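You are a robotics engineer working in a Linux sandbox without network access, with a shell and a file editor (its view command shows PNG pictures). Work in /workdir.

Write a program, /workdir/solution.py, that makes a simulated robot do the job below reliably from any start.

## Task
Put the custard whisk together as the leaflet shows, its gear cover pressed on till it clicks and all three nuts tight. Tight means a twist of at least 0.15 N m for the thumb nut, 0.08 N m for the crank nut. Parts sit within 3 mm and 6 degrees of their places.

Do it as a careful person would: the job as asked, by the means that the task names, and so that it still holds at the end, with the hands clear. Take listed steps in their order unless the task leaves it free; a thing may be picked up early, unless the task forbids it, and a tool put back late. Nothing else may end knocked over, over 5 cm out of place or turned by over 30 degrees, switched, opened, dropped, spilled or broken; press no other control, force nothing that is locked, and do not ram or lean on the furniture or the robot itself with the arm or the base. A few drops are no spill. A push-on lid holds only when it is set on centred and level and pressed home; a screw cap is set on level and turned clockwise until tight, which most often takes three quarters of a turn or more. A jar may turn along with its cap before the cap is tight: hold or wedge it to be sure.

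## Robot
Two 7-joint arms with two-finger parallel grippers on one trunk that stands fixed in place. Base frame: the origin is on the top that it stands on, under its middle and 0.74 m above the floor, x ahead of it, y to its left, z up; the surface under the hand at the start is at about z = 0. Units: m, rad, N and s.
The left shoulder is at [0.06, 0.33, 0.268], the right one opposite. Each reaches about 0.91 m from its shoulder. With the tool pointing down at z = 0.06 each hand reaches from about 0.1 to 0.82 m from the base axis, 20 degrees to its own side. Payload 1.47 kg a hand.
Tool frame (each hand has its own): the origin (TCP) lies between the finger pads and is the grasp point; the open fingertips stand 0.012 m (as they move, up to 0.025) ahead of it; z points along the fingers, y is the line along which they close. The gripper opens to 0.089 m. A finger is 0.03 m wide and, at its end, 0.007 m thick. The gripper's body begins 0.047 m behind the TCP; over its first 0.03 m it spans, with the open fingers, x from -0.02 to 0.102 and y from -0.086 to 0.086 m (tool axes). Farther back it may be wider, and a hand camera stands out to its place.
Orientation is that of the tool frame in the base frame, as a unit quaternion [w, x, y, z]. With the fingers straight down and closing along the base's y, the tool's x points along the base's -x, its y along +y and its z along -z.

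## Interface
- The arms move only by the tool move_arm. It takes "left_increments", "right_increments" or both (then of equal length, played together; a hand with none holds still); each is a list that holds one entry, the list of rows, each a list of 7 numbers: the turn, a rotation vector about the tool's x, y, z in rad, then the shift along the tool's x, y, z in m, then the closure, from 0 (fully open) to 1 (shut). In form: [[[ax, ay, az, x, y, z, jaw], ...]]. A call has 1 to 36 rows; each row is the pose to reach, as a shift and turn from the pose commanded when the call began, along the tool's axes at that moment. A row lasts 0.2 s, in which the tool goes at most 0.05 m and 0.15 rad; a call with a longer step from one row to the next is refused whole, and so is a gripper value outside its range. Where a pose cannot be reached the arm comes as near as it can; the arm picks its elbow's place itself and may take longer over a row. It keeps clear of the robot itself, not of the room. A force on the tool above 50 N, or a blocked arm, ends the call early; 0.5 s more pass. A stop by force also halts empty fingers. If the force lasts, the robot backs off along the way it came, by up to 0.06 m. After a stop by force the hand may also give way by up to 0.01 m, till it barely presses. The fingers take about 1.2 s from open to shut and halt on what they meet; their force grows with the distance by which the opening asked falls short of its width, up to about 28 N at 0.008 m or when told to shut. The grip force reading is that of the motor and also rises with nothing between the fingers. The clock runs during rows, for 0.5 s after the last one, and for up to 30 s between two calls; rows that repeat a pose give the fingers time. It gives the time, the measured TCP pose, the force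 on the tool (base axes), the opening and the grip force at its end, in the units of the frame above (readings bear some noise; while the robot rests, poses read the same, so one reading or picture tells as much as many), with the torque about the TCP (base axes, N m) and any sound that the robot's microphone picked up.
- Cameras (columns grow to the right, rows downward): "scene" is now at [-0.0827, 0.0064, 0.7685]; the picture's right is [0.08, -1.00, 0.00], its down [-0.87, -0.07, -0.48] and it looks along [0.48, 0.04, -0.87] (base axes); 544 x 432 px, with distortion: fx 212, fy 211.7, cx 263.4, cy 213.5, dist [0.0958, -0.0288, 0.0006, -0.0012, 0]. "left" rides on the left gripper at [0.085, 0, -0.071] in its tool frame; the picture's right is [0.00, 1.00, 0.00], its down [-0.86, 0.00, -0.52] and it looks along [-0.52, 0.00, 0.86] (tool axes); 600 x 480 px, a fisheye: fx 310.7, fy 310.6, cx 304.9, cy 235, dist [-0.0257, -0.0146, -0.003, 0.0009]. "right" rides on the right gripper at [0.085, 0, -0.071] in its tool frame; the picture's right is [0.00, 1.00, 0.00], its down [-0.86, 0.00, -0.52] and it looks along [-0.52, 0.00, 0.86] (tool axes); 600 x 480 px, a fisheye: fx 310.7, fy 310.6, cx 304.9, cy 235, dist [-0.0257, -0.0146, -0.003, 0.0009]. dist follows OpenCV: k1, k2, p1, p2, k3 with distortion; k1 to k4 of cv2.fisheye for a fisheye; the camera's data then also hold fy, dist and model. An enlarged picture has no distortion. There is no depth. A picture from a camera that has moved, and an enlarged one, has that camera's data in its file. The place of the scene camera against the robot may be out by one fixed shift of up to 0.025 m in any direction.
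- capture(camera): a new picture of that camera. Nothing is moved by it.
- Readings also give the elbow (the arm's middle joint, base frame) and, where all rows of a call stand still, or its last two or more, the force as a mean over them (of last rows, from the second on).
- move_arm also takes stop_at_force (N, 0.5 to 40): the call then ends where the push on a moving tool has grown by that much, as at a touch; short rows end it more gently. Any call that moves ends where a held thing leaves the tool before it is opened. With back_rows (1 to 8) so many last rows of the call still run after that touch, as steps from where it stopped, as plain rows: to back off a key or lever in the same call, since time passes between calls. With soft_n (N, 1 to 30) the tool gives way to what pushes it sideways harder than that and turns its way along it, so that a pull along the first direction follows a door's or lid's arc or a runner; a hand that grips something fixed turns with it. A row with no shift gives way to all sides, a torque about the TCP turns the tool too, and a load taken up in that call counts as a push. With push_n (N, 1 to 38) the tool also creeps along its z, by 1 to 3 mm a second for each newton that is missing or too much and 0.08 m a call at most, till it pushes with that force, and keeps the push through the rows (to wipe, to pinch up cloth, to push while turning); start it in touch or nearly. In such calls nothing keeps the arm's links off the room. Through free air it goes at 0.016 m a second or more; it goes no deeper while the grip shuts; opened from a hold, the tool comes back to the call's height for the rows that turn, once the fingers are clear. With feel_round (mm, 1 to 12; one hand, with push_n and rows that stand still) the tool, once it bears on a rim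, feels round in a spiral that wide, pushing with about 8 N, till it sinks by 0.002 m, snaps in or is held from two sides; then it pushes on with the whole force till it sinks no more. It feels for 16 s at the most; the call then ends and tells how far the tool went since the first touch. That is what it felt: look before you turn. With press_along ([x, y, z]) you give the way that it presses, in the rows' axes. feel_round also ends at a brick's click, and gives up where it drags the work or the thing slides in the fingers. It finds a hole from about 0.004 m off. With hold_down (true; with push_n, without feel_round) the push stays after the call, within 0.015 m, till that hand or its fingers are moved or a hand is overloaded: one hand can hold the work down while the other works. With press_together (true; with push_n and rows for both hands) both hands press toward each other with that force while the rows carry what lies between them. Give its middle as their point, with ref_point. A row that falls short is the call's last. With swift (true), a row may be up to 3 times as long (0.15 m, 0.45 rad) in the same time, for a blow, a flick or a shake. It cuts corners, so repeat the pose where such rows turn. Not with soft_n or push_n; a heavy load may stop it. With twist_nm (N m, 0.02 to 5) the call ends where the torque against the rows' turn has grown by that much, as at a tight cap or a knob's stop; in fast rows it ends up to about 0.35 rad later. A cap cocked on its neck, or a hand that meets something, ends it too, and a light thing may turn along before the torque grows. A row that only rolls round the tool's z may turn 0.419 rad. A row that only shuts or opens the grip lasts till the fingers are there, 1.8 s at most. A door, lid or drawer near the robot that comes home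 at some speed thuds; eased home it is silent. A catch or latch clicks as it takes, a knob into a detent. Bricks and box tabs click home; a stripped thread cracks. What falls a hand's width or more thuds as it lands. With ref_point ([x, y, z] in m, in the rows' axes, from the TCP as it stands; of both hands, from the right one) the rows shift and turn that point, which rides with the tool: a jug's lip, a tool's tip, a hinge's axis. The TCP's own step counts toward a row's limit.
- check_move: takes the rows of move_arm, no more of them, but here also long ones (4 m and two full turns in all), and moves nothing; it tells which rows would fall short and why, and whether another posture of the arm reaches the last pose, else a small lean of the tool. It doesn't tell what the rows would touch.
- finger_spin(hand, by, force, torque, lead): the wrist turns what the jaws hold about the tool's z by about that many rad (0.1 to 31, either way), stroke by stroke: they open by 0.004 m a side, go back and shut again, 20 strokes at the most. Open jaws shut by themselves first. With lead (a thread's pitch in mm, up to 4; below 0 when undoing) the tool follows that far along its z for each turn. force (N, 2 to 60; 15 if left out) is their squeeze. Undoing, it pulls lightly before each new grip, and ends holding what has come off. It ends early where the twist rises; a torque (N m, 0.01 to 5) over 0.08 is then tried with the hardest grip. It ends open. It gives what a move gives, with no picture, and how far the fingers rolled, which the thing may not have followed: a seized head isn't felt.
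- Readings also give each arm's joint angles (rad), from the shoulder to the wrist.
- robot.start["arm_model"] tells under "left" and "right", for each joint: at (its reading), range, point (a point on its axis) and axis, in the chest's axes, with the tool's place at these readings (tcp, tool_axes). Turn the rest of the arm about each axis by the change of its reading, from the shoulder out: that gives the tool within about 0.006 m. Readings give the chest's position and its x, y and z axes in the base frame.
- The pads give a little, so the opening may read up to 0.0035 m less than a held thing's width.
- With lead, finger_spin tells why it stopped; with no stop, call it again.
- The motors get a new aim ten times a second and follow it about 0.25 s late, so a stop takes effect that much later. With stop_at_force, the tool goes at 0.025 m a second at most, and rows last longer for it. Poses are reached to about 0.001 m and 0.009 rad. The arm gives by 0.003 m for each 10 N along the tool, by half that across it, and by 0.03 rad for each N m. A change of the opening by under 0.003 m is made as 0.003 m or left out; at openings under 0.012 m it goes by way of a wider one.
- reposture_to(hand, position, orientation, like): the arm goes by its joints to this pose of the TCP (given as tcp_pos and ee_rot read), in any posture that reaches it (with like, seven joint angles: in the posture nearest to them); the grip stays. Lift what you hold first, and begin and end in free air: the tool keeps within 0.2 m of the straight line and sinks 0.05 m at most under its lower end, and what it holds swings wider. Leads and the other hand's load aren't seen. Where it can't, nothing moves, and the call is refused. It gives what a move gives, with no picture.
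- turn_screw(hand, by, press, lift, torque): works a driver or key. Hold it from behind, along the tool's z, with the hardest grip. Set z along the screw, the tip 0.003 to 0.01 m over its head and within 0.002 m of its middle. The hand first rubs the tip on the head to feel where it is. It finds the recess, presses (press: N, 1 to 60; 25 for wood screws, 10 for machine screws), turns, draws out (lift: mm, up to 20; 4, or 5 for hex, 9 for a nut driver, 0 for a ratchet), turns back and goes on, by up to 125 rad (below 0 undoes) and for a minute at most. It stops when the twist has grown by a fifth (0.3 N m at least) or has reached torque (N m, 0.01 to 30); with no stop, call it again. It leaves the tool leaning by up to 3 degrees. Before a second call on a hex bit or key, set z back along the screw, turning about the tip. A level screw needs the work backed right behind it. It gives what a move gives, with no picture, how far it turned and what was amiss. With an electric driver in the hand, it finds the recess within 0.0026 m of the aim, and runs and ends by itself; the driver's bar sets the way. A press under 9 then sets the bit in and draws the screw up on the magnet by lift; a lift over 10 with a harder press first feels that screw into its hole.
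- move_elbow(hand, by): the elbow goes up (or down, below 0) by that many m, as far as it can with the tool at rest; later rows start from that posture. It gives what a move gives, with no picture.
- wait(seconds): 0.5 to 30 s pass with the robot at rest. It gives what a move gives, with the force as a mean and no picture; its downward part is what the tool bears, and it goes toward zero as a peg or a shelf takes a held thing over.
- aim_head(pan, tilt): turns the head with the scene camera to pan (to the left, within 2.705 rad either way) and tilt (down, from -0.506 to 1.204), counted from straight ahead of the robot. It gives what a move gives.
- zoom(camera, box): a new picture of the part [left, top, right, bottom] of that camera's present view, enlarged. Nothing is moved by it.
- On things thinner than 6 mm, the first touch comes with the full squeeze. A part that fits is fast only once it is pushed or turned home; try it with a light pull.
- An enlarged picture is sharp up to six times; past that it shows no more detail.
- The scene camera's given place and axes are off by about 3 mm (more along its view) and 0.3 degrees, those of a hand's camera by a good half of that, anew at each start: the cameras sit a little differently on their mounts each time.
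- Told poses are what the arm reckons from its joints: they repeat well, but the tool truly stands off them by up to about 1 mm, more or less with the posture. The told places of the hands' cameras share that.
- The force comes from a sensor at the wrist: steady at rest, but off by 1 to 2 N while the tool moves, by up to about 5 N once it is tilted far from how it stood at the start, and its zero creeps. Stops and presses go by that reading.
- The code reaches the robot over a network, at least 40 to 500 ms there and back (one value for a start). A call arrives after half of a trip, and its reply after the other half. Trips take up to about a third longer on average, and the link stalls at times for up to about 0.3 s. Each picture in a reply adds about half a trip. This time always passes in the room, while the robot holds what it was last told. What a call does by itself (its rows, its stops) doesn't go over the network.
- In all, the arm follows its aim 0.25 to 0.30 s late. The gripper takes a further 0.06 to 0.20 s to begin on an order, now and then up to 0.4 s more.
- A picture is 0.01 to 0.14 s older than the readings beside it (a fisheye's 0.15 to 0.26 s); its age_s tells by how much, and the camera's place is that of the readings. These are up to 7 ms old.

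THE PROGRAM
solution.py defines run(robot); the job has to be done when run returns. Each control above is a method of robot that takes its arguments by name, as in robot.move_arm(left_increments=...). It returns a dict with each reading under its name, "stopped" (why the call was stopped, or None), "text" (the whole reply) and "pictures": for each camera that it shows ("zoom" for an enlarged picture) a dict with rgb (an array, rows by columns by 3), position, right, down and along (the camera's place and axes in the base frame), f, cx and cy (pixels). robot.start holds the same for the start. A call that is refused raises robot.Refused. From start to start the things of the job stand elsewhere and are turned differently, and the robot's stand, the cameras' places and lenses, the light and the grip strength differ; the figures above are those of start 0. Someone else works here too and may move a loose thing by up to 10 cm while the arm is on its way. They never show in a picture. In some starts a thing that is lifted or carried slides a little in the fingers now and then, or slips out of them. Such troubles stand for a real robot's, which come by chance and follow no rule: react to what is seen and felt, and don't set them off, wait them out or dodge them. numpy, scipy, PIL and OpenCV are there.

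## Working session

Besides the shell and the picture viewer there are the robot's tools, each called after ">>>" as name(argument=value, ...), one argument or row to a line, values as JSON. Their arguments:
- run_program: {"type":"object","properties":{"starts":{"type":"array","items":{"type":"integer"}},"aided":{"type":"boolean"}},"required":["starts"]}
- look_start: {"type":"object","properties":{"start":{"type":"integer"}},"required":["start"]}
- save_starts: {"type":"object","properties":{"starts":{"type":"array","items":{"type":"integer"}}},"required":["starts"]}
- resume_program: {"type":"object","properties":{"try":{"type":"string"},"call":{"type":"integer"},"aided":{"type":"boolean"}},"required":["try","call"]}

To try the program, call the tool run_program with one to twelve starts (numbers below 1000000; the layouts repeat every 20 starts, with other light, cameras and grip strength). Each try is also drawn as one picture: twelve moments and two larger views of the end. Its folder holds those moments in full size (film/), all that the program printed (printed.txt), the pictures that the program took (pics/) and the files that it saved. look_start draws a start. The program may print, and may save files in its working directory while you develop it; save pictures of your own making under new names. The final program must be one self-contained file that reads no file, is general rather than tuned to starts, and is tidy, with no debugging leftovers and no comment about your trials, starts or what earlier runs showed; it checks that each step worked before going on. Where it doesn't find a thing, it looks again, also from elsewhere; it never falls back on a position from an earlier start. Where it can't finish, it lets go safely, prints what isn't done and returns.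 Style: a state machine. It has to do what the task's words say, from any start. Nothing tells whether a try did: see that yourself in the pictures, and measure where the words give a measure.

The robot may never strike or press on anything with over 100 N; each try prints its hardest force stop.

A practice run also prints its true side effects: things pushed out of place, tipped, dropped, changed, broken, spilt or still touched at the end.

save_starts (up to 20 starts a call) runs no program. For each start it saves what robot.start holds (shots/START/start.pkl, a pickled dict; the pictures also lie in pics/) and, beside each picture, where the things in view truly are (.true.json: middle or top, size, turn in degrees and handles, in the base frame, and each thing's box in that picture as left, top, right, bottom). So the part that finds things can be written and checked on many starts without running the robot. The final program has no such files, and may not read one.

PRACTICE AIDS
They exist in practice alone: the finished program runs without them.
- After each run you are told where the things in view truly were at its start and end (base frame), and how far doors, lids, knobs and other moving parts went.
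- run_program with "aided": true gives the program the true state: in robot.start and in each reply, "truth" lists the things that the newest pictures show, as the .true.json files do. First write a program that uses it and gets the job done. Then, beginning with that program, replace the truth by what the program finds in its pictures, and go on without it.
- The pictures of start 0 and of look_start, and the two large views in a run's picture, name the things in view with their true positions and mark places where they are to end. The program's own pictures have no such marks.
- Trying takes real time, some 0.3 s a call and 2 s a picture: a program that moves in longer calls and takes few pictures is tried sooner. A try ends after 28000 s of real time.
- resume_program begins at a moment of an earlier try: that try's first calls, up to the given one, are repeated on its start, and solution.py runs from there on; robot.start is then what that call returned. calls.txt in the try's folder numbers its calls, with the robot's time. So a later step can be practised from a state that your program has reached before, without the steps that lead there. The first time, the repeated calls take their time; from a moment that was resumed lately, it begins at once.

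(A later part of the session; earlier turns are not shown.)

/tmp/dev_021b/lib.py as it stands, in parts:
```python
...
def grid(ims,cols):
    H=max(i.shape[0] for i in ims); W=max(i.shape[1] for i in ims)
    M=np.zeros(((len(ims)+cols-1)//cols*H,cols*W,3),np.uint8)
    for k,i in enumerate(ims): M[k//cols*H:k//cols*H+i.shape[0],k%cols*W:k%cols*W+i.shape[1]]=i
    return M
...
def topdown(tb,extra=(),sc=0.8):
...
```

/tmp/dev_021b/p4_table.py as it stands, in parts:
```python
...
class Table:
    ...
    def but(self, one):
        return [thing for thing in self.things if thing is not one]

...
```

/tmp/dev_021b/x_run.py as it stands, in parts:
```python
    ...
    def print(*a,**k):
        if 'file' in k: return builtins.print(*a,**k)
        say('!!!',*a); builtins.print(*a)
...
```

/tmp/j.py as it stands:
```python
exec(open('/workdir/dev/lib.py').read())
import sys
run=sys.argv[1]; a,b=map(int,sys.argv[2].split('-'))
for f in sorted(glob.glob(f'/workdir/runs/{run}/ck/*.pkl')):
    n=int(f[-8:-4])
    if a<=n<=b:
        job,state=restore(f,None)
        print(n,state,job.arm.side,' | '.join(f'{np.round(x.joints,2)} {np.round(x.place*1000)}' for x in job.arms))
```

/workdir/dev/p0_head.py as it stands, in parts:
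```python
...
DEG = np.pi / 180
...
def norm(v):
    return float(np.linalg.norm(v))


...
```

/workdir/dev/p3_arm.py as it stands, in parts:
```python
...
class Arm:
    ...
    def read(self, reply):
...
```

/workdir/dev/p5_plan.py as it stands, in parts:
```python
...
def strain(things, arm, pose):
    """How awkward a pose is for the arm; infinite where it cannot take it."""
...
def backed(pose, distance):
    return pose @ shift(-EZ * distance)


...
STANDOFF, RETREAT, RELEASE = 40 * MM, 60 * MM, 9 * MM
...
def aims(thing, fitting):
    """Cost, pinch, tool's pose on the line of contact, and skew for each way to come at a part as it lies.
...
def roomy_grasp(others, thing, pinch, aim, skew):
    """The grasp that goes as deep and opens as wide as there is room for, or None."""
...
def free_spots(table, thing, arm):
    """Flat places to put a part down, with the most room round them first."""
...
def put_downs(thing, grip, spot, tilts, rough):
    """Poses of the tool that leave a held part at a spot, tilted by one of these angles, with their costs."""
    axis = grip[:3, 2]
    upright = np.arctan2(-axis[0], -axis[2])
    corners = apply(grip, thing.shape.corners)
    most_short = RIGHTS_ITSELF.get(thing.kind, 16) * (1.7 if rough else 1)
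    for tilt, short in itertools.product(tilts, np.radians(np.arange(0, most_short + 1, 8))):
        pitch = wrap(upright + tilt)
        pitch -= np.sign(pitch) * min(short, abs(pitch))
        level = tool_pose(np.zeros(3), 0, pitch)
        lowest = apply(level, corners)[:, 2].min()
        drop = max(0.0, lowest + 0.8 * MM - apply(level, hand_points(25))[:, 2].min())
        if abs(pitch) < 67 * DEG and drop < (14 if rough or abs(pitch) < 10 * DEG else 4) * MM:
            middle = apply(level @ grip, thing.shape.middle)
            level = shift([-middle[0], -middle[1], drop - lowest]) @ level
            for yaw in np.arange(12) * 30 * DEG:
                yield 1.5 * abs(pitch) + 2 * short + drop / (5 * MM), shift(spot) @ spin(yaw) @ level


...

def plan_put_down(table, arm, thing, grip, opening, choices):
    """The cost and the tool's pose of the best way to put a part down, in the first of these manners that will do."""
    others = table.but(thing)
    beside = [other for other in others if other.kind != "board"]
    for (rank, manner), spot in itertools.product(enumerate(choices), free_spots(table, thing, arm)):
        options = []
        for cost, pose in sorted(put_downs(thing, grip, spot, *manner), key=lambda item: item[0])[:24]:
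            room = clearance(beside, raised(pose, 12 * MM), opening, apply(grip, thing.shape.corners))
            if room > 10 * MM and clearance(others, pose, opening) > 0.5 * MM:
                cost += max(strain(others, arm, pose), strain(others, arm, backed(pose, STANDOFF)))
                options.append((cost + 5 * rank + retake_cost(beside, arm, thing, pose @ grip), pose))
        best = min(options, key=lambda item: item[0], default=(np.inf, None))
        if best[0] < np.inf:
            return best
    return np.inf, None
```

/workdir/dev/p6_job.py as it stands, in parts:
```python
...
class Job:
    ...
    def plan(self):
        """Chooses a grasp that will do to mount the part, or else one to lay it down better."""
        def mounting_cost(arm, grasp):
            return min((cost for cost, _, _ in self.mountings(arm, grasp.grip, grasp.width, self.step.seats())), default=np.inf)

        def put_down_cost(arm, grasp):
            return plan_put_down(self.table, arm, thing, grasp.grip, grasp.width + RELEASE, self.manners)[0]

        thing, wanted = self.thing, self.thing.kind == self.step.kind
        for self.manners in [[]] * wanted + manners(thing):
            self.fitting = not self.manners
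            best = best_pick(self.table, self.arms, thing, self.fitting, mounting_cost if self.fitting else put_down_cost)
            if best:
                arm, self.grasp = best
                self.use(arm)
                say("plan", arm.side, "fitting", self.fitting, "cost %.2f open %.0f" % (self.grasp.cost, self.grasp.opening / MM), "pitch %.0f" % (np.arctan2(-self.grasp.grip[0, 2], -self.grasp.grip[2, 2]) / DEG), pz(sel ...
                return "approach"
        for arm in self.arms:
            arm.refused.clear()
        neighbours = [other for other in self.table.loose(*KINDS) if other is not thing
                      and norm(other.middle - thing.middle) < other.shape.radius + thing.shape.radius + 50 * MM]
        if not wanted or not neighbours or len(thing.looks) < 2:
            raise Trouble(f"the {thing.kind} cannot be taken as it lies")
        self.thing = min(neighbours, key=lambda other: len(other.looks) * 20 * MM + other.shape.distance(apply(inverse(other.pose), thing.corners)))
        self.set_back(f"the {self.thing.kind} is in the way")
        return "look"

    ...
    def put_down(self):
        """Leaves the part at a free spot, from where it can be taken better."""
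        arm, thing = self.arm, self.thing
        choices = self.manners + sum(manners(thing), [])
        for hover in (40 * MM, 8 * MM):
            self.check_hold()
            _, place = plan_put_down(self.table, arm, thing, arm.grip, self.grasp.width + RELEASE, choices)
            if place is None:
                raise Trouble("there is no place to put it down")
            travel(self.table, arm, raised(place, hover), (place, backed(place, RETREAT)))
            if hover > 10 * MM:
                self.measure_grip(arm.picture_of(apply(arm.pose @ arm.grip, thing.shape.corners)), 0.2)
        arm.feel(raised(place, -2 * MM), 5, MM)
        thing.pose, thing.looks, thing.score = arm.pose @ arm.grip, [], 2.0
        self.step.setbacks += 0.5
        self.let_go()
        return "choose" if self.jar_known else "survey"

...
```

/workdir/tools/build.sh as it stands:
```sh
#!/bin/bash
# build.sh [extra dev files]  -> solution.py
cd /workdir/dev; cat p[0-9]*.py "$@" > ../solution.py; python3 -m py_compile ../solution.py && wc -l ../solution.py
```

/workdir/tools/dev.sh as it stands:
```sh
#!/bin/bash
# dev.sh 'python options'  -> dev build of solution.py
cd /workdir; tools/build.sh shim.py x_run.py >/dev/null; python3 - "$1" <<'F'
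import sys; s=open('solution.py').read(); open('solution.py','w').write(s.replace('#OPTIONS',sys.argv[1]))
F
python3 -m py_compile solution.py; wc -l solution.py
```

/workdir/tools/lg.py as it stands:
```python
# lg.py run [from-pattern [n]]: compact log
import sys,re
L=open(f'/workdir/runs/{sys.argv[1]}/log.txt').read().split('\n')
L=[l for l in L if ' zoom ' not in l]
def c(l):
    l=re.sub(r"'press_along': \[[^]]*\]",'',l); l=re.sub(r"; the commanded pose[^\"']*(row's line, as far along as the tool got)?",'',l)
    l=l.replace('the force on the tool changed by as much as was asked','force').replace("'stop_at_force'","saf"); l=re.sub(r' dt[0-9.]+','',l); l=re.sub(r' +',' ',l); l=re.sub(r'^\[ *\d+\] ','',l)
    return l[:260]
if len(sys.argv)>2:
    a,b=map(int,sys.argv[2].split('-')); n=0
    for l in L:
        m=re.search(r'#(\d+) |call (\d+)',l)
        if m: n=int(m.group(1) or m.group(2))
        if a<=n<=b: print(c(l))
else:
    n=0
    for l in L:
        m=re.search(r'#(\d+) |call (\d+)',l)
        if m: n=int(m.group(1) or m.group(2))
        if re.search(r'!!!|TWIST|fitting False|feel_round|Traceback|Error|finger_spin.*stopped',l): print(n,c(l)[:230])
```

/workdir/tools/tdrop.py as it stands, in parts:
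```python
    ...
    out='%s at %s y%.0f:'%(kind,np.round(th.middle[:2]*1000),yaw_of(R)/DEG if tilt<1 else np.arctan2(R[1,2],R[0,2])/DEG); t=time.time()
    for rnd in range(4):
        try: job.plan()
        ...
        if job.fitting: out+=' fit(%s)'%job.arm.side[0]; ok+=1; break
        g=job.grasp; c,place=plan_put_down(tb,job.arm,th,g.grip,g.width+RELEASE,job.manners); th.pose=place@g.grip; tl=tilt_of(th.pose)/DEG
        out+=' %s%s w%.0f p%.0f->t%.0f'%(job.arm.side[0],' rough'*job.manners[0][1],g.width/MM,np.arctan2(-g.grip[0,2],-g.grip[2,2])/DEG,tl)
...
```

```bash
cd /workdir; pkill -f tdrop.py; python3 - <<'E'
def sub(f,a,b,n=1):
    s=open(f).read(); assert s.count(a)==n,(f,a,s.count(a)); open(f,'w').write(s.replace(a,b))
P='dev/p5_plan.py'; J='dev/p6_job.py'
sub(P,'(1.7 if rough else 1)','(2 if rough else 1)')
sub(P,'grip, opening, choices):','grip, opening, choices, spots):')
sub(P,'enumerate(choices), free_spots(table, thing, arm))','enumerate(choices), spots)')
sub(J,'grasp.width + RELEASE, self.manners)[0]','grasp.width + RELEASE, self.manners, spots[arm])[0]')
sub(J,'''        for self.manners in [[]]''','''        spots = {arm: free_spots(self.table, thing, arm) for arm in self.arms}
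        for self.manners in [[]]''')
sub(J,'''self.grasp.width + RELEASE, choices)
''','''self.grasp.width + RELEASE, choices,
                                     free_spots(self.table, thing, arm))
''')
sub('tools/tdrop.py',"job.manners);","job.manners,free_spots(tb,th,job.arm));")
E
export OMP_NUM_THREADS=1; (timeout 500 python3 tools/tdrop.py 021_start58 330 crank 153 6 > /tmp/a.txt 2>&1 &  timeout 500 python3 tools/tdrop.py 021_start58 330 crank 90 6 > /tmp/b.txt 2>&1; wait); cat /tmp/a.txt /tmp/b.txt
```

```text
crank at [ 527. -173.] y152: r rough w24 p110->t48 r w24 p-0->t0 r w24 p-0->t0 r w24 p-0->t0 23s
crank at [472. -70.] y-162: r rough w24 p150->t153 r rough w24 p-110->t48 l w24 p-0->t0 l w24 p10->t0 80s
crank at [248. 328.] y109: l rough w24 p-110->t48 l w24 p-0->t0 l w24 p10->t0 l w24 p10->t0 38s
crank at [ 304. -359.] y145: r rough w24 p160->t160 r rough w24 p-110->t48 r w24 p-0->t0 r w24 p10->t0 33s
crank at [ 192. -225.] y-90: r rough w24 p-160->t153 l rough w24 p-150->t153 r rough w21 p110->t48 l w24 p-0->t0 86s
crank at [226.   9.] y-7: l rough w24 p-170->t153 r rough w24 p150->t153 r rough w24 p-110->t48 l w24 p-0->t0 135s
ok 0 of 6
crank at [ 527. -173.] y62: FAIL 9s
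crank at [472. -70.] y108: l rough w21 p90->t48 l w24 p-0->t0 l w24 p-0->t0 l w24 p-0->t0 39s
crank at [248. 328.] y19: l w21 p-70->t16 l w24 p10->t0 l w24 p10->t0 l w24 p10->t0 23s
crank at [ 304. -359.] y55: r w21 p70->t24 r w24 p-0->t0 r w24 p10->t0 r w24 p10->t0 23s
crank at [ 192. -225.] y180: l rough w21 p90->t48 l w24 p-0->t0 l w24 p10->t0 l w24 p-0->t0 34s
crank at [226.   9.] y-97: FAIL 39s
ok 0 of 6
```

```bash
cd /workdir; grep -E "== (choose|look) " runs/021_start58/log.txt | tail -8; cat > /tmp/why.py <<'E'
s=open('/workdir/tools/tdrop.py').read()
s=s[:s.index("    for rnd in range(4)")]+'''
    import collections
    C=collections.Counter(); others=tb.but(th); opts=[]
    for (cost,pinch,aim,skew),arm in itertools.product(aims(th,False),job.arms):
        pose=th.pose@aim; o=(pose[:3,3]-arm.kinematics.shoulder)*[1,1,0]
        if norm(o)<0.68: opts.append((cost,arm,pinch,aim,skew))
    for cost,arm,pinch,aim,skew in opts:
        g=roomy_grasp(others,th,pinch,aim,skew); p=round(abs(np.arctan2(-aim[2,0],-aim[2,2]))/DEG/20)*20
        C[(round(pinch.width),p,'noroom' if g is None else 'strain' if max(strain(others,arm,backed(th.pose@g.pose,b)) for b in (0,STANDOFF))==np.inf else 'OK')]+=1
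    print(out,len(opts),' '.join('%d/%d/%s:%d'%(*k,v) for k,v in sorted(C.items()) if k[2]!='noroom'))
    cv2.imwrite('/tmp/td%d.png'%k,topdown(tb,sc=0.5))
cv2.imwrite('/workdir/v/a.png',grid([cv2.imread('/tmp/td%d.png'%k) for k in range(n)],2))
'''
exec(s)
E
export OMP_NUM_THREADS=1; python3 /tmp/why.py 021_start58 250 crank 153 6 > /tmp/a.txt; python3 /tmp/why.py 021_start58 250 crank 90 6; cat /tmp/a.txt
```

```text
[1539] == look large gear call 221
[1670] == choose large gear call 247
[1670] == look cover call 247
[1793] == choose cover call 272
[1793] == look crank call 272
[1876] == choose crank call 294
[1876] == look crank nut call 294
[2554] == choose crank nut call 324
crank at [ 527. -173.] y62: 132 
crank at [472. -70.] y108: 132 21/80/OK:2 21/100/OK:8 21/120/OK:10 21/120/strain:2
crank at [248. 328.] y19: 66 21/40/strain:2 21/60/OK:1 21/60/strain:1 21/80/OK:4 21/80/strain:8 21/100/strain:2
crank at [ 192. -225.] y180: 132 21/80/OK:2 21/80/strain:2 21/100/OK:2 21/100/strain:2 21/120/OK:6 21/120/strain:2
crank at [226.   9.] y-97: 132 
crank at [ 225. -331.] y-101: 66 21/40/OK:3 21/60/OK:4 21/80/strain:12 21/100/strain:4 21/120/OK:4 21/120/strain:2
crank at [ 527. -173.] y152: 324 13/120/OK:17 13/140/OK:6 24/120/OK:30 24/140/OK:12 24/160/OK:20 24/160/strain:4
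crank at [472. -70.] y-162: 516 13/120/OK:18 13/140/OK:10 13/160/OK:20 13/180/OK:8 21/120/OK:4 21/140/OK:6 21/160/OK:12 24/120/OK:20 24/140/OK:12 24/160/OK:30 24/180/OK:12
crank at [248. 328.] y109: 428 13/120/strain:30 13/140/strain:10 13/160/OK:31 13/160/strain:12 13/180/OK:20 21/120/strain:4 21/140/strain:12 21/160/OK:32 21/160/strain:12 21/180/OK:16 24/120/OK:6 24/120/strain:12 24/140/strain:6 24/160/OK:17 24/160/strain:12 24/180/OK:12
crank at [ 192. -225.] y-90: 516 13/120/OK:6 13/120/strain:30 13/140/OK:6 13/140/strain:6 13/160/OK:45 13/160/strain:15 13/180/OK:24 21/120/OK:2 21/120/strain:2 21/140/OK:6 21/140/strain:6 21/160/OK:30 21/160/strain:18 21/180/OK:24 24/120/OK:2 24/120/strain:34 24/140/OK:6 24/140/strain:6 24/160/OK:38 24/160/strain:22 24/180/OK:24
crank at [226.   9.] y-7: 516 13/120/OK:4 13/140/OK:6 13/160/OK:34 13/180/OK:12 21/140/OK:6 21/160/OK:20 21/180/OK:12 24/140/OK:2 24/160/OK:24 24/180/OK:24
crank at [ 225. -331.] y-11: 442 13/120/OK:8 13/120/strain:26 13/140/OK:1 13/140/strain:9 13/160/OK:4 13/160/strain:6 21/120/OK:1 21/120/strain:3 21/140/OK:4 21/140/strain:4 21/160/OK:4 21/160/strain:4 24/120/OK:9 24/120/strain:9 24/140/OK:3 24/140/strain:3 24/160/strain:10
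```

View /workdir/v/a.png

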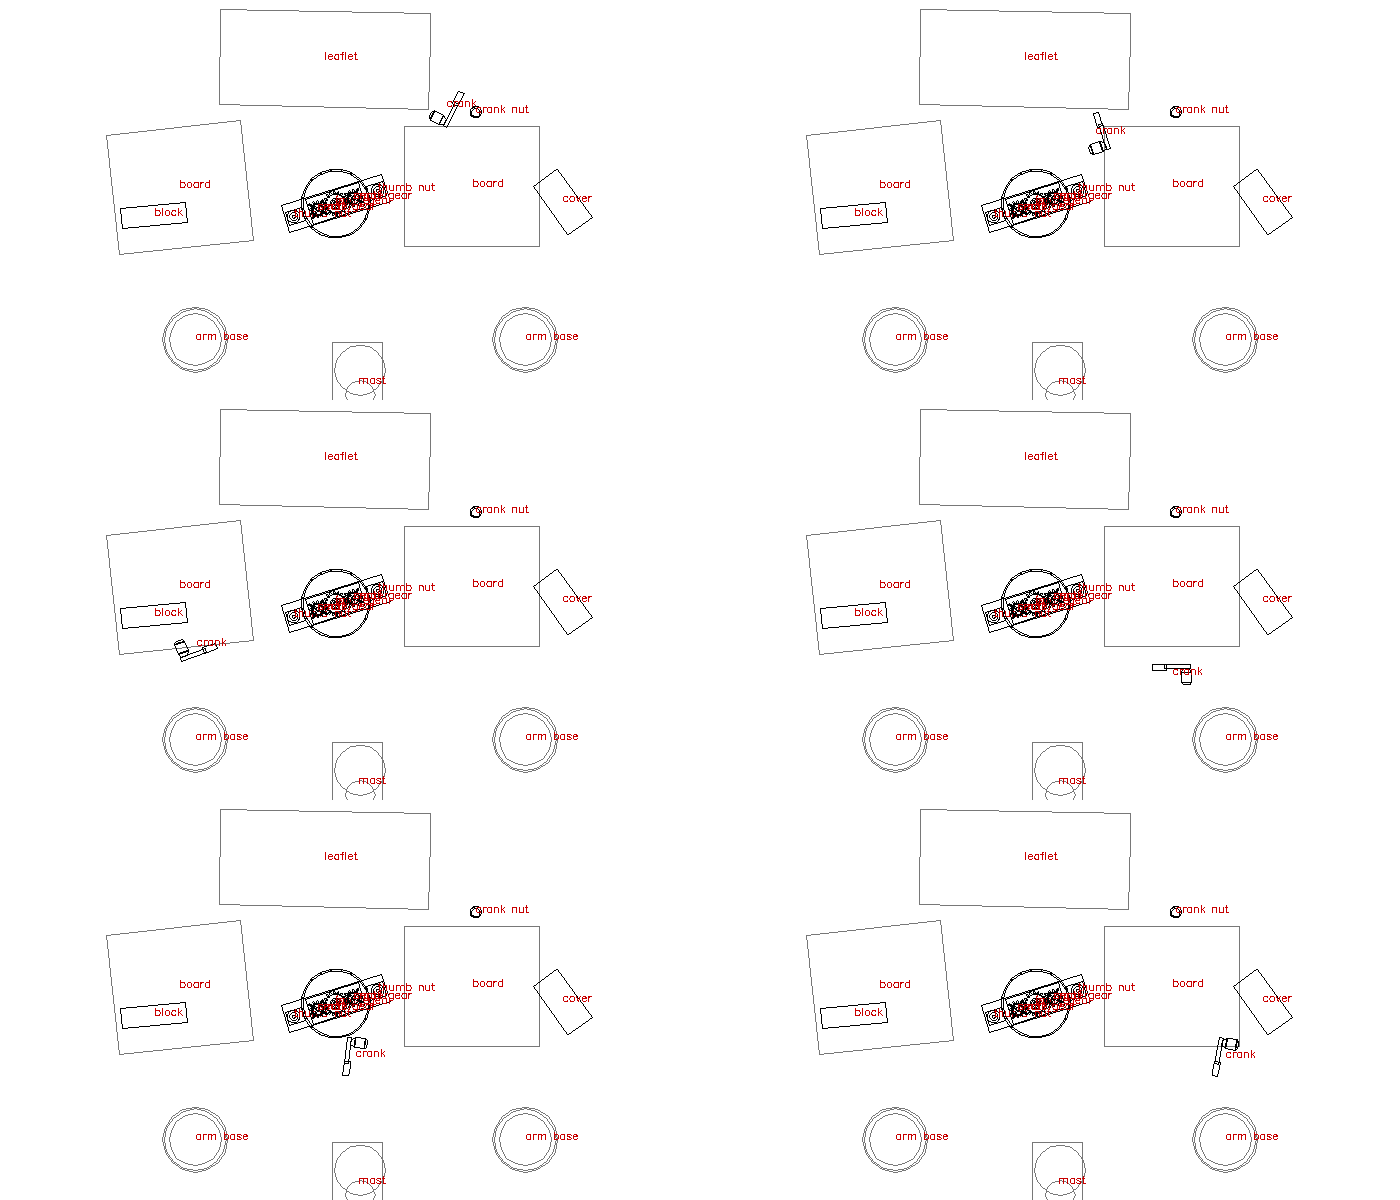

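```bash
cd /workdir; export OMP_NUM_THREADS=1; (timeout 400 python3 tools/tdrop.py 021_start58 275 crank 153 5 > /tmp/a.txt 2>&1 &  (timeout 400 python3 tools/tdrop.py 021_start67 266 "large gear" 127 5 0.162 -0.262 ) > /tmp/b.txt 2>&1; wait); cat /tmp/a.txt /tmp/b.txt; ls runs/021_start67/ck | sed -n 75,95p | tr '\n' ' '; ls runs/021_start59/ck | sed -n 25,50p | tr '\n' ' '; sed -n 165,175p runs/021_start59/calls.txt | cut -c1-150
```

```text
crank at [ 527. -173.] y152: r rough w24 p110->t48 fit(r) 10s
crank at [472. -70.] y-162: l rough w24 p150->t153 r rough w24 p110->t48 fit(l) 61s
crank at [248. 328.] y109: l rough w24 p-110->t48 fit(l) 16s
crank at [ 304. -359.] y145: r rough w24 p160->t160 r rough w24 p-110->t48 fit(r) 19s
crank at [ 192. -225.] y-90: r rough w24 p-160->t153 l rough w24 p-150->t153 r rough w21 p110->t48 fit(l) 80s
ok 5 of 5
large gear at [ 162. -262.] y-176: l rough w48 p130->t80 r w14 p-40->t0 fit(l) 21s
large gear at [ 162. -262.] y-18: r w48 p-90->t40 fit(l) 7s
large gear at [ 162. -262.] y52: r w48 p-90->t40 fit(l) 9s
large gear at [ 162. -262.] y-19: r w48 p-90->t40 fit(l) 9s
large gear at [ 162. -262.] y112: r w48 p80->t40 fit(r) 8s
ok 5 of 5
0261.pkl 0263.pkl 0269.pkl 0272.pkl 0274.pkl 0277.pkl 0279.pkl 0282.pkl 0284.pkl 0286.pkl 0288.pkl 0290.pkl 0291.pkl 0292.pkl 0293.pkl 0294.pkl 0296.pkl 0194.pkl 0197.pkl 0202.pkl 0206.pkl 0209.pkl 0212.pkl 0214.pkl 0239.pkl 0241.pkl 0245.pkl 0246.pkl 0267.pkl 0288.pkl 0309.pkl 0330.pkl 0351.pkl 0372.pkl 0393.pkl 0414.pkl 0435.pkl 0456.pkl 0477.pkl 0498.pkl 0519.pkl 0540.pkl 0561.pkl 165 311.9 s move_arm
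166 312.1 s check_move
167 316.3 s move_arm
168 316.5 s zoom
169 320.0 s check_move
170 323.1 s move_arm
171 323.3 s zoom
172 331.3 s check_move
173 335.6 s move_arm
174 338.7 s check_move
175 338.9 s check_move
```

```bash
cd /workdir; tools/dev.sh $'SPIN=1\nRESUME="/workdir/runs/021_start59/ck/0168.pkl"\nSTOP=lambda job,state: job.step.kind=="thumb nut"'
```

```text
2327 solution.py
```

>>> resume_program(
  try="021_start59",
  call=168,
)

```text
start 59: the program ran to its end; ended at 492 s after 97 calls; force stops 0; side effects: none; picture: runs/022_start59/film.png
truly, at the start (base frame, m): whisk jar middle [0.397, 0.01, 0.053], turned -100.0 degrees; whisk bridge middle [0.419, 0.393, 0.041], turned -177.0 degrees; beater middle [0.216, 0.357, 0.022], turned 2.0 degrees; small gear middle [0.27, -0.162, 0.016], turned -77.0 degrees; beater middle [0.331, 0.26, 0.025], turned -99.0 degrees; small gear middle [0.318, -0.293, 0.016], turned -143.0 degrees; large gear middle [0.355, -0.372, 0.028], turned 159.0 degrees; crank middle [0.466, -0.343, 0.03], turned 32.0 degrees; thumb nut middle [0.281, 0.185, 0.019], turned 95.0 degrees; thumb nut middle [0.263, 0.433, 0.012], turned -168.0 degrees; gear cover middle [0.424, -0.212, 0.023], turned -89.0 degrees; crank nut middle [0.407, -0.463, 0.008], turned 11.0 degrees; gear board middle [0.36, -0.273, 0.005], turned -89.0 degrees; whisk leaflet middle [0.623, 0.021, 0.133], turned -92.0 degrees; beater board middle [0.356, 0.29, 0.014], turned -81.0 degrees
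truly, at the end (base frame, m): whisk jar middle [0.397, 0.01, 0.053], turned -100.0 degrees; whisk bridge middle [0.398, 0.009, 0.113], turned 80.0 degrees; beater middle [0.404, 0.047, 0.061], turned 102.0 degrees; small gear middle [0.27, -0.162, 0.016], turned -77.0 degrees; beater middle [0.391, -0.027, 0.061], turned -14.0 degrees; small gear middle [0.318, -0.293, 0.016], turned -143.0 degrees; large gear middle [0.355, -0.372, 0.028], turned 159.0 degrees; crank middle [0.466, -0.343, 0.03], turned 32.0 degrees; thumb nut middle [0.281, 0.185, 0.019], turned 95.0 degrees; thumb nut middle [0.263, 0.433, 0.012], turned -168.0 degrees; gear cover middle [0.424, -0.212, 0.023], turned -89.0 degrees; crank nut middle [0.407, -0.463, 0.008], turned 11.0 degrees; whisk leaflet middle [0.623, 0.021, 0.133], turned -92.0 degrees; gear board middle [0.36, -0.273, 0.005], turned -89.0 degrees; beater board middle [0.356, 0.29, 0.014], turned -81.0 degrees
dev stop
```

```bash
cd /workdir; OMP_NUM_THREADS=1 python3 tools/lg.py 022_start59 172-232 | sed -e "s/{'position.*'like'/like/" -e 's/\([0-9]\.[0-9][0-9]\)[0-9]*/\1/g' | cut -c1-200 | awk '!/check left/ || ++n%8==1' | head -50; OMP_NUM_THREADS=1 python3 /tmp/j.py 022_start59 170-215
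```

```text
#173 R 18 [ 329.4 -479.2 298.3] F [0.5 0.2 0. ] M [-0.04 0.09 0. ] op88.8 q7 -0.87 
plan left fitting False cost 0.27 open 26 pitch -90 [128.5 11.2 27.8] t175.4 y154.4
== approach beater call 173
#174 check left hand would fall short: row 20, 21, 22, 23, 24 (row 20: joint 1 at its end (1 is at the shoulder); short by 0.02 m and 0.20 rad; another posture of the arm reaches the last pose)
#182 check left hand would fall short: row 20, 21, 22, 23 (row 20: joint 1 at its end (1 is at the shoulder); short by 0.04 m and 0.0 rad; another posture of the arm reaches the last pose)
#184 L 2 {saf: 15} [329.3 600.1 299.7] F [ 0.3 -0.1 -0.6] M [-0.01 0.02 -0.01] op26.0 q7 1.23 
#185 L reposture_to like: [1.39, -0.68, -1.72
#186 L reposture_to like: [1.08, -0.67, -1.48
#187 L reposture_to like: [0.77, -0.67, -1.24
#188 L reposture_to like: [0.46, -0.67, -1.00
#189 L reposture_to like: [0.17, -0.67, -0.75
#190 L reposture_to like: [-0.12, -0.68, -0.50
#191 L reposture_to like: [-0.41, -0.69, -0.25
#192 L reposture_to like: [-0.7, -0.7, -1.91e-18, 2.7, 9.76
#194 L 19 [130.9 10.4 68.5] F [-0.3 0. -0.1] M [ 0.01 -0.04 0.01] op26.0 q7 0.13 
pick beater [0.19 0.33] [53. 48.9 17. ] t96.2 y-22.8
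moved 2.2 mm 1.6 deg
== take beater call 195
#196 L 5 {saf: 8} [131.4 12.5 50.1] F [-0.4 -0.4 -0.3] M [ 0.07 -0.06 0. ] op26.0 q7 0.11 
#197 L 9 {saf: 6} [129.2 13.5 28.6] F [-0.3 -0.2 -0.4] M [ 0.03 -0.05 0. ] op26.0 q7 0.08 
#198 L 1 [129.2 13.6 28.5] F [-0.2 -0.2 -0.3] M [ 0.04 -0.03 0. ] op7.6 q7 0.09 
#199 L 7 [128.4 12.8 73.9] F [-0.4 -0.2 -1.2] M [ 0.03 -0.06 0. ] op7.6 q7 0.16 
== put_down beater call 199
#200 L 16 {saf: 15} [128.1 12.2 219.7] F [-0.4 -0.3 -1.2] M [ 0.05 -0.08 -0.01] op7.6 q7 0.25 
#201 L reposture_to like: [0.07, -0.84, 0.92
#202 L reposture_to like: [-0.03, -0.82, 0.79
#203 L reposture_to like: [-0.14, -0.80, 0.65
#204 L reposture_to like: [-0.25, -0.78, 0.52
#205 L reposture_to like: [-0.36, -0.76, 0.39
#206 L reposture_to like: [-0.47, -0.74, 0.26
#207 L reposture_to like: [-0.58, -0.72, 0.13
#208 L reposture_to like: [-0.7, -0.7, 0.0, 2.7, 0.0, 1.1, 0.0]} [275.3 511.1 210.
#210 L 20 [199.2 14.8 131.5] F [-0.1 -0.2 -0.8] M [ 0.02 -0.01 0. ] op7.6 q7 -0.68 
#211 L 3 [199.8 15.2 75. ] F [-0.3 -0.2 -0.8] M [ 0.02 -0.05 0. ] op7.6 q7 -0.60 
held beater [0.35] [199.8 105.1 50.6] t89.9 y-87.9
grip change 12 [-7.34 -0.02 4.44] [ 0.15 0.22 -0.03]
#214 L 2 {saf: 10} [200.1 7.4 47.2] F [-0.4 -0.3 -0.9] M [ 0.03 -0.05 0. ] op7.6 q7 -0.43 
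#215 L 11 {saf: 5} [199.8 7.4 37.3] F [-0.2 -0.4 -1. ] M [ 0.04 -0.02 0.01] op7.6 q7 -0.36 
#216 L 1 [199.8 7.3 37.4] F [-0.2 -0.4 -0.5] M [ 0.06 -0.02 0.01] op16.5 q7 -0.35 
#217 L 7 [199.5 6.7 97.7] F [-0.2 -0.5 -0.6] M [ 0.08 -0.03 0. ] op16.5 q7 -0.63 
== choose beater call 217
== look beater call 217
#219 L 3 [199.8 27.3 121.9] F [-0.4 -0.5 -0.1] M [ 0.08 -0.06 0. ] op88.8 q7 -0.56 
look beater [0.47] [200.1 86.6 18.2] t91.7 y-88.3
== plan beater call 220
plan left fitting True cost 0.13 open 26 pitch -70 [202.2 -1.8 30.7] t158.3 y91.4
== approach beater call 220
#222 L 4 {saf: 10} [202.6 -16.7 67.8] F [-0.9 -0.4 -0.1] M [ 0.06 -0.12 -0.05] op26.0 q7 0.03 
pick beater [0.46 0.46] [199.8 86.7 18. ] t91.8 y-88.4
moved 0.4 mm 0.1 deg
171 plan right [ 1.47 -0.69 -1.79  1.46  2.72 -1.61  1.23] [329. 600. 300.] | [ 2.1  -0.11 -0.74  2.44  0.08  0.9   0.79] [118.  39. 124.]
173 approach left [ 1.47 -0.69 -1.79  1.46  2.72 -1.61  1.23] [329. 600. 300.] | [ 1.42 -1.76 -0.7   2.14 -0.9   2.24 -0.87] [ 329. -479.  298.]
195 take left [-0.08 -0.74  1.44  2.62  0.99  1.02  0.13] [131.  10.  68.] | [ 1.42 -1.76 -0.7   2.14 -0.9   2.24 -0.87] [ 329. -479.  298.]
199 put_down left [-0.06 -0.72  1.4   2.62  0.96  1.04  0.16] [128.  13.  74.] | [ 1.42 -1.76 -0.7   2.14 -0.9   2.24 -0.87] [ 329. -479.  298.]
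```

```bash
cd /workdir; tools/dev.sh $'SPIN=1\nRESUME="/workdir/runs/021_start67/ck/0263.pkl"\nSTOP=lambda job,state: job.step.kind=="cover"'; for s in 73 74 44 67; do echo == $s; OMP_NUM_THREADS=1 python3 tools/lg.py 021_start$s | cut -c1-150 | head -16; done
```

```text
2327 solution.py
== 73
66 !!! beater: the beater is not where it was
72 !!! beater: the beater is not where it was
109 !!! beater: the beater is not where it was
118 !!! beater: the beater is not where it was
152 !!! beater: the beater is not where it was
158 !!! beater: the beater is not where it was
195 !!! beater: the grasp does not suit it after all
196 plan left fitting False cost 0.23 open 26 pitch 90 [391.5 268.8 38.5] t177.7 y85.1
282 #282 L finger_spin {'by': 21.729376844864102, 'lead': 1.0, 'torque': 0.255} [304.7 -52.6 119.3] F [-0.1 -0.4 -0.1] M [ 0.05 -0.02 0.01] op37.2 q7 
292 !!! thumb nut: the right arm has no clear way
292 !!! thumb nut: the right arm has no clear way
326 !!! thumb nut: the right arm has no clear way
326 plan left fitting False cost 0.66 open 43 pitch 30 [139.4 211.6 30.5] t150.0 y-179.4
368 #368 L finger_spin {'by': 24.19826639553457, 'lead': 1.0, 'torque': 0.255} [312.7 123.6 120.7] F [-0.1 -0.2 0.2] M [ 0.03 -0.02 0. ] op37.2 q7 -0.
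467 plan right fitting False cost 0.63 open 39 pitch 50 [ 196.3 -424. 30.8] t139.3 y-101.8
534 #534 R finger_spin {'by': 28.51542094948087, 'lead': 1.0, 'torque': 0.136} [309. 34.5 161. ] F [-0.3 -0.2 -0.3] M [ 0.02 -0.05 -0.01] op34.4 q7 -0
== 74
102 !!! thumb nut: the thumb nut cannot be taken as it lies
131 #131 L finger_spin {'by': 26.948398134007007, 'lead': 1.0, 'torque': 0.255} [385.9 0.8 121.4] F [ 0.8 -0.1 -0.1] M [0. 0.13 0. ] op37.6 q7 -0.06 [
138 !!! thumb nut: the thumb nut cannot be taken as it lies
146 !!! thumb nut: the grasp does not suit it after all
169 #169 L finger_spin {'by': 31.0, 'lead': 1.0, 'torque': 0.255} [383.5 179.5 126.3] F [ 1.2 -0.6 -0.3] M [0.11 0.2 0.01] op37.6 q7 -0.53 ['fingers r
176 !!! thumb nut: it is not home
182 #182 L finger_spin {'by': 20.084400825104705, 'lead': 1.0, 'torque': 0.22499999999999998} [383. 181.1 120.3] F [ 1.4 -0.6 -0.5] M [0.09 0.23 0. ] 
267 plan left fitting False cost 1.68 open 65 pitch 10 [ 437.5 -114.2 36.9] t170.0 y87.1
352 #352 R finger_spin {'by': 25.803430356318685, 'lead': 1.0, 'torque': 0.136} [385.4 91.6 161.2] F [-0.2 0.1 0.1] M [ 0. -0.01 0. ] op33.9 q7 1.22 [
357 !!! The whisk is together.
== 44
61 plan left fitting False cost 0.13 open 26 pitch 90 [385.8 397.5 42.8] t177.3 y-148.8
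106 plan left fitting False cost 0.26 open 26 pitch 10 [219. 498.4 50. ] t171.7 y-3.9
172 !!! thumb nut: it is not home
178 #178 L finger_spin {'by': 31.0, 'lead': 1.0, 'torque': 0.22499999999999998} [394.1 15.8 123.4] F [-0.2 0.3 0.3] M [-0.06 -0.03 0. ] op37.2 q7 0.20
184 plan left fitting False cost 0.65 open 43 pitch -170 [505.2 352. 28.7] t170.0 y-49.7
195 !!! thumb nut: the left arm did not get where it was sent (stopped in row 14 (left hand): the held thing left the tool
197 !!! thumb nut: the thumb nut is not where it was
203 plan left fitting False cost 0.51 open 43 pitch -170 [438.7 351.9 39.4] t170.0 y-149.2
222 plan left fitting False cost 0.13 open 43 pitch -90 [421.8 344.6 44.6] t179.6 y90.3
244 plan left fitting False cost 0.41 open 43 pitch -60 [430. 352.1 41.2] t149.8 y-149.1
287 #287 L finger_spin {'by': 31.0, 'lead': 1.0, 'torque': 0.255} [427.6 186.6 133.1] F [-0.1 0.3 0.1] M [-0.04 -0.01 0.01] op37.2 q7 -0.46 ['fingers 
294 !!! thumb nut: it is not home
301 #301 L finger_spin {'by': 16.727500752010936, 'lead': 1.0, 'torque': 0.22499999999999998} [427.5 187.1 121.5] F [-0.4 0.3 0.1] M [-0.05 -0.06 0.02
370 !!! large gear: the right arm did not get where it was sent (stopped in row 1 (right hand): the held thing left the tool
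372 !!! large gear: the large gear is not where it was
482 #482 R finger_spin {'by': 29.491409850309644, 'lead': 1.0, 'torque': 0.136} [410.8 101.5 161.5] F [ 0.8 -0.2 0.7] M [0.03 0.12 0.01] op34.4 q7 1.4
== 67
75 !!! beater: the left arm did not get where it was sent (stopped in row 3 (left hand): force's line, as far along as the tool got)
156 #156 L 3 {'push_n': 10, 'feel_round': 2.5, } [237.9 30.5 128.6] F [ 0.2 -1. 0.7] M [ 0.07 0.03 -0.01] op24.5 q7 -1.72 ['the left tool went since t
163 #163 L finger_spin {'by': 27.135786238763888, 'lead': 1.0, 'torque': 0.255} [235.9 31.3 121.3] F [ 0.4 -0.5 -0.2] M [0.07 0.06 0. ] op37.1 q7 -1.2
195 #195 R finger_spin {'by': 31.0, 'lead': 1.0, 'torque': 0.255} [410. 65.4 122.7] F [0.6 0.2 0.1] M [-0.03 0.08 -0.01] op37.7 q7 0.09 ['fingers roll
261 !!! large gear: the left arm did not get where it was sent (stopped in row 6 (left hand): the held thing left the tool
263 !!! large gear: the large gear is not where it was
272 !!! large gear: the large gear cannot be taken as it lies
277 !!! large gear: the large gear cannot be taken as it lies
282 !!! large gear: the large gear cannot be taken as it lies
284 !!! large gear: there is no place to look from
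286 !!! large gear: there is no place to look from
288 !!! large gear: there is no place to look from
290 !!! large gear: there is no place to look from
291 !!! large gear: there is no place to look from
292 !!! large gear: there is no place to look from
293 !!! large gear: there is no place to look from
```

>>> resume_program(
  try="021_start67",
  call=263,
)

```text
start 67: the program ran to its end; ended at 1370 s after 394 calls; force stops 0; side effects: none; picture: runs/023_start67/film.png
truly, at the start (base frame, m): whisk jar middle [0.323, 0.048, 0.053], turned 12.0 degrees; whisk bridge middle [0.303, 0.499, 0.031], turned -2.0 degrees; beater middle [0.243, 0.252, 0.025], turned -142.0 degrees; small gear middle [0.277, -0.362, 0.012], turned -104.0 degrees; beater middle [0.358, 0.374, 0.025], turned -36.0 degrees; small gear middle [0.349, -0.2, 0.016], turned -1.0 degrees; large gear middle [0.253, -0.155, 0.026], turned -16.0 degrees; crank middle [0.438, -0.294, 0.03], turned 92.0 degrees; thumb nut middle [0.341, 0.199, 0.019], turned 147.0 degrees; thumb nut middle [0.487, 0.142, 0.009], turned -7.0 degrees; gear cover middle [0.445, -0.156, 0.023], turned -90.0 degrees; crank nut middle [0.365, -0.135, 0.018], turned 56.0 degrees; gear board middle [0.38, -0.216, 0.005], turned -90.0 degrees; whisk leaflet middle [0.613, 0.05, 0.133], turned -90.0 degrees; beater board middle [0.331, 0.333, 0.014], turned -91.0 degrees
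truly, at the end (base frame, m): whisk jar middle [0.323, 0.049, 0.053], turned 11.0 degrees; whisk bridge middle [0.324, 0.05, 0.113], turned -169.0 degrees; beater middle [0.36, 0.056, 0.061], turned 102.0 degrees; small gear middle [0.36, 0.057, 0.102], turned -168.0 degrees; beater middle [0.286, 0.042, 0.061], turned -162.0 degrees; small gear middle [0.286, 0.042, 0.102], turned -79.0 degrees; large gear middle [0.153, -0.264, 0.016], turned -176.0 degrees; crank middle [0.438, -0.294, 0.03], turned 92.0 degrees; thumb nut middle [0.237, 0.033, 0.101], turned -36.0 degrees; thumb nut middle [0.41, 0.066, 0.101], turned 177.0 degrees; gear cover middle [0.445, -0.156, 0.023], turned -90.0 degrees; crank nut middle [0.365, -0.135, 0.018], turned 56.0 degrees; beater board middle [0.331, 0.333, 0.014], turned -91.0 degrees; gear board middle [0.38, -0.216, 0.005], turned -90.0 degrees
large gear: the large gear is not where it was
large gear: the right arm has no clear way
large gear: the right arm has no clear way
large gear: something is in the fingers' way
large gear: the left arm has no clear way
large gear: the right arm has no clear way
large gear: the left arm has no clear way
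large gear: the right arm has no clear way
large gear: the right arm has no clear way
large gear: the left arm has no clear way
large gear: the left arm has no clear way
large gear: the left arm has no clear way
large gear: the right arm has no clear way
large gear: the right arm has no clear way
large gear: the right arm has no clear way
large gear: the left arm has no clear way
large gear: the right arm has no clear way
large gear: the left arm has no clear way
large gear: the large gear cannot be taken as it lies
large gear: the right arm has no clear way
large gear: the right arm has no clear way
Not done: large gear, cover, crank, crank nut
```

```bash
cd /workdir; OMP_NUM_THREADS=1 python3 tools/lg.py 023_start67 263-400 | grep -v reposture | grep -E "plan |check|look large|!!!|pick|saf: 6" | sed -e 's/would fall short: row [0-9, ]*//' -e 's/(1 is at the shoulder)//' | cut -c1-170 | uniq -w0 -s 400 -c >/dev/null; OMP_NUM_THREADS=1 python3 tools/lg.py 023_start67 263-400 | grep -v reposture | grep -E "^plan |check|look large|!!!|pick|saf: 6" | sed -e 's/would fall short: row [0-9, ]*//' -e 's/(1 is at the shoulder)//' -e 's/another posture of the arm reaches the last pose/AP/' | cut -c1-170 | awk '!/check/{n=0;print} /check/&&++n<=1' | head -70
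```

```text
!!! large gear: the large gear is not where it was
== look large gear call 269
look large gear [0.59] [ 161.4 -274.7 26.9] t126.7 y140.4
plan right fitting False cost 0.41 open 66 pitch 80 [ 155.1 -257.7 34.5] t131.1 y87.8
#273 check right hand (row 24: the arm would meet the robot's body; short by 0.031 m and 0.0 rad; no clear posture reaches the last pose from here; it does with the tool 
!!! large gear: the right arm has no clear way
plan right fitting False cost 0.39 open 66 pitch -90 [ 156.5 -259.7 36.3] t140.6 y-99.9
#305 check right hand (row 16: the arm would meet the robot's body; short by 0.038 m and 0.0 rad; no clear posture reaches the last pose from here; it does with the tool 
!!! large gear: the right arm has no clear way
plan left fitting False cost 0.41 open 66 pitch 80 [ 155.1 -257.7 34.5] t131.1 y87.8
pick large gear [0.6 0.57] [ 161.1 -274.6 27.5] t126.5 y140.6
#345 L 9 {saf: 6} [ 151.7 -243.1 47.9] F [ 0.7 -0.5 -0.4] M [ 0.01 0.03 -0.07] op66.3 q7 -2.05 ["left hand out of reach, approached as far as the arm can: row 2 (row 2: t
!!! large gear: something is in the fingers' way
== look large gear call 347
look large gear [0.57] [ 161.8 -275.4 26.9] t126.6 y140.4
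plan left fitting False cost 0.39 open 66 pitch -90 [ 157. -260.3 36.3] t140.7 y-100.2
#356 check left hand (row 18: the arm would meet the robot's body; short by 0.024 m and 0.0 rad; no clear posture reaches the last pose from here; it does with the tool t
!!! large gear: the left arm has no clear way
plan right fitting False cost 0.78 open 66 pitch -100 [ 167.4 -264.1 41.6] t138.3 y-159.3
#395 check right hand (row 13: the arm would meet the robot's body; short by 0.006 m and 0.0 rad; AP)
```

```bash
cd /workdir; grep -h " check .* would fall" runs/02*/log.txt | sed -e 's/.*(row [0-9]*: //' -e 's/short by [0-9.]* m and [0-9.]* rad//' -e 's/[0-9.]\+/N/g' -e 's/N\(, N\)*/N/g' | sort | uniq -c | sort -rn | head -14 | cut -c1-260;  OMP_NUM_THREADS=1 python3 tools/lg.py 021_start73 52-196 | grep -E "look beater|!!!|^beater|== (survey|verify)" | cut -c1-90 | head -50
```

```text
    467 joint N at its end (N is at the shoulder); ; another posture of the arm reaches the last pose)
    154 the arm would meet the robot's body; ; no clear posture reaches the last pose from here; it does with the tool turned by [-N, -N] rad about the base axes)
    100 the arm would meet the robot's body; ; another posture of the arm reaches the last pose)
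     48 the arm would meet the other arm; ; another posture of the arm reaches the last pose)
     28 the arm would meet the robot's body; ; no clear posture reaches the last pose from here; it does with the tool turned by [-N] rad about the base axes)
     20 the arm would meet the robot's body; ; no clear posture reaches the last pose from here; it does with the tool turned by [N] rad about the base axes)
     12 joint N at its end (N is at the shoulder); ; no clear posture reaches the last pose from here; it does with the tool turned by [-N, -N] rad about the base axes)
      8 joint N at its end (N is at the shoulder); ; no clear posture reaches the last pose from here; it does with the tool turned by [-N] rad about the base axes)
      4 the arm is stretched; ; no clear posture reaches the last pose from here; it does with the tool turned by [-N] rad about the base axes)
      1 joint N at its end (N is at the shoulder); ; no clear posture reaches the last pose from here; it does with the tool turned by [N] rad ab
      1 joint N at its end (N is at the shoulder); ; no clear posture reaches the last pose from here; it does with the tool turned by [N] rad a
== look beater call 55
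look beater [0.24] [386. 187.8 14.9] t89.7 y116.9
look beater [0.29] [394.3 187.9 37.4] t100.6 y-161.2
look beater [0.34] [382.5 185.3 24.6] t104.0 y-171.5
!!! beater: the beater is not where it was
beater [0.25] [388. 66.8 9. ] t83.5 y139.0
beater [0.23] [379. 199.7 31.6] t92.6 y111.7
beater [0.21] [246.9 99.9 12.7] t87.5 y14.0
beater [0.14] [227.3 170.7 43.7] t114.3 y-108.5
beater [0.07] [258.7 327.8 5.7] t29.3 y116.2
== verify beater call 69
look beater [0.11] [329.8 94.1 -0.4] t38.6 y27.2
!!! beater: the beater is not where it was
== survey beater call 72
beater [0.25 0.25] [232.2 441.7 10.2] t64.4 y-70.3
beater [0.24] [ 208.2 -398.8 0.1] t8.7 y112.2
beater [0.24 0.21] [235. 307.9 15.5] t75.9 y74.4
beater [0.26 0.18] [384.6 187.9 9.5] t76.2 y86.7
beater [0.23 0.17] [386.2 184.9 39.7] t98.3 y84.1
== verify beater call 98
look beater [0.23] [242.8 436.9 44. ] t99.2 y-43.7
look beater [0.2] [266. 341.5 53.5] t110.8 y128.1
look beater [0.19] [241.5 365.6 55.2] t117.8 y127.9
!!! beater: the beater is not where it was
beater [0.25] [245.7 401.3 32.1] t95.6 y-93.2
beater [0.22] [247.1 459.6 35.1] t96.2 y-93.3
beater [0.17] [131.9 206.6 22.2] t74.4 y91.7
beater [0.06] [355.6 261.3 11.6] t61.7 y20.4
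beater [0.] [144. 134.1 13.3] t70.0 y45.0
== verify beater call 112
look beater [0.25] [250.9 325.7 41.7] t92.1 y86.5
look beater [0.18] [260.8 404.2 57. ] t116.6 y-117.7
!!! beater: the beater is not where it was
== survey beater call 118
beater [0.31] [ 607.4 -596.4 3.2] t46.6 y146.2
beater [0.29 0.3 ] [240. 306.7 9.4] t60.4 y131.3
beater [0.27] [381.3 184.2 38.2] t98.8 y123.3
beater [0.27] [381.3 184.2 38.1] t98.7 y123.4
beater [0.19 0.17] [241.1 450.1 19.5] t67.1 y-41.3
== look beater call 145
look beater [0.28] [ 514.8 -600.1 22.7] t86.6 y38.4
look beater [0.13] [ 562.8 -610. 7.5] t48.2 y-146.5
!!! beater: the beater is not where it was
beater [0.24] [ 625.9 -355.8 28.9] t105.9 y-91.2
== verify beater call 155
look beater [0.09] [ 571.6 -395.8 44.7] t121.2 y58.0
!!! beater: the beater is not where it was
== survey beater call 158
beater [0.29 0.3 ] [385.5 185.6 18.1] t88.8 y128.2
beater [0.28 0.25] [385.5 185.8 34.7] t102.4 y129.7
```

```bash
cd /workdir; OMP_NUM_THREADS=1 python3 tools/lg.py 021_start73 0-56 | grep -E "beater" | cut -c1-90 | head -24;  OMP_NUM_THREADS=1 python3 tools/lg.py 021_start73 158-200 | grep -E "beater" | cut -c1-90 | tail -14; cat tools/sf.py | head -20; ls runs/021_start73/fits | head -30 | tr '\n' ' '; grep -i -E "beater|moved" runs/021_start73/printed.txt | head -3 | cut -c1-300
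```

```text
== survey beater call 0
beater [0.4 0.45] [217.8 340.1 11.4] t0.3 y0.5
beater [0.43 0.4 ] [385.6 185.7 17.8] t88.6 y128.3
beater [0.42 0.35] [385.5 186.4 35.5] t106.6 y129.2
beater [0.27 0.22] [241.7 449.1 25.7] t79.8 y-41.5
beater [0.17 0.11] [ 292.4 -234.7 11.4] t11.5 y-86.3
beater [0.16 0.06] [189.3 86.3 -1.4] t24.0 y34.3
== choose beater call 28
== look beater call 28
look beater [0.53] [217.9 339.7 10. ] t0.3 y0.1
== plan beater call 31
== approach beater call 31
pick beater [0.47 0.52] [218.1 340. 10.2] t0.2 y0.1
== take beater call 34
== carry beater call 38
held beater [0.47] [306.7 -1.5 112.6] t0.7 y-93.0
== align beater call 41
held beater [0.42] [307.3 -2. 33.8] t0.3 y-93.4
== insert beater call 44
== square_up beater call 47
== release beater call 47
== check beater call 49
seated beater [0.32] [307.6 -2.5 11.5] t0.4 y-92.2
seated beater [0.47] [306.5 -1.3 10.3] t0.5 y-92.6
beater [0.13 0.11] [240.5 448.2 22.2] t76.6 y-40.5
beater [0.11 0.11] [245.1 307.9 39.1] t100.2 y136.9
== choose beater call 186
== look beater call 186
look beater [0.31] [384. 182.6 24.2] t91.6 y100.2
look beater [0.34] [383.8 183.9 21.8] t91.0 y102.1
== plan beater call 192
== approach beater call 192
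pick beater [0.41 0.5 ] [384.4 185.9 22.7] t92.3 y107.4
!!! beater: the grasp does not suit it after all
== plan beater call 196
== approach beater call 196
pick beater [0.39 0.49] [384.2 185.6 22.3] t92.1 y107.3
== take beater call 199
# sf.py run cols size pattern...  montage of fit overlays
import sys,glob,cv2,numpy as np
run,cols,N=sys.argv[1],int(sys.argv[2]),int(sys.argv[3]); fs=[]
for p in sys.argv[4:]: fs+=sorted(glob.glob(f'/workdir/runs/{run}/fits/*{p}*'))
M=np.zeros(((len(fs)+cols-1)//cols*N,cols*N,3),np.uint8)
for k,f in enumerate(fs):
    im=cv2.imread(f); s=N/max(im.shape[:2]); im=cv2.resize(im,None,fx=s,fy=s,interpolation=cv2.INTER_AREA)[:N,:N]
    M[k//cols*N:k//cols*N+im.shape[0],k%cols*N:k%cols*N+im.shape[1]]=im
cv2.imwrite('/workdir/v/a.png',M)
016_look_beater.jpg 017_pick_beater.jpg 018_held_beater.jpg 018_whisk.jpg 019_held_beater.jpg 019_whisk.jpg 020_seated_beater.jpg 020_whisk.jpg 021_seated_beater.jpg 021_whisk.jpg 022_look_beater.jpg 023_look_beater.jpg 024_look_beater.jpg 026_look_beater.jpg 039_look_beater.jpg 040_look_beater.jpg 041_look_beater.jpg 043_look_beater.jpg 044_look_beater.jpg 057_look_beater.jpg 058_look_beater.jpg 060_look_beater.jpg 073_look_beater.jpg 074_look_beater.jpg 075_pick_beater.jpg 076_pick_beater.jpg 077_held_beater.jpg 078_look_beater.jpg 079_pick_beater.jpg 080_held_beater.jpg beater: the beater is not where it was
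beater: the beater is not where it was
beater: the beater is not where it was
```

```bash
cd /workdir; python3 tools/sf.py 021_start73 3 460 022_look 023_look 024_look 073_look 074_look 075_pick
```

```text
(no output)
```

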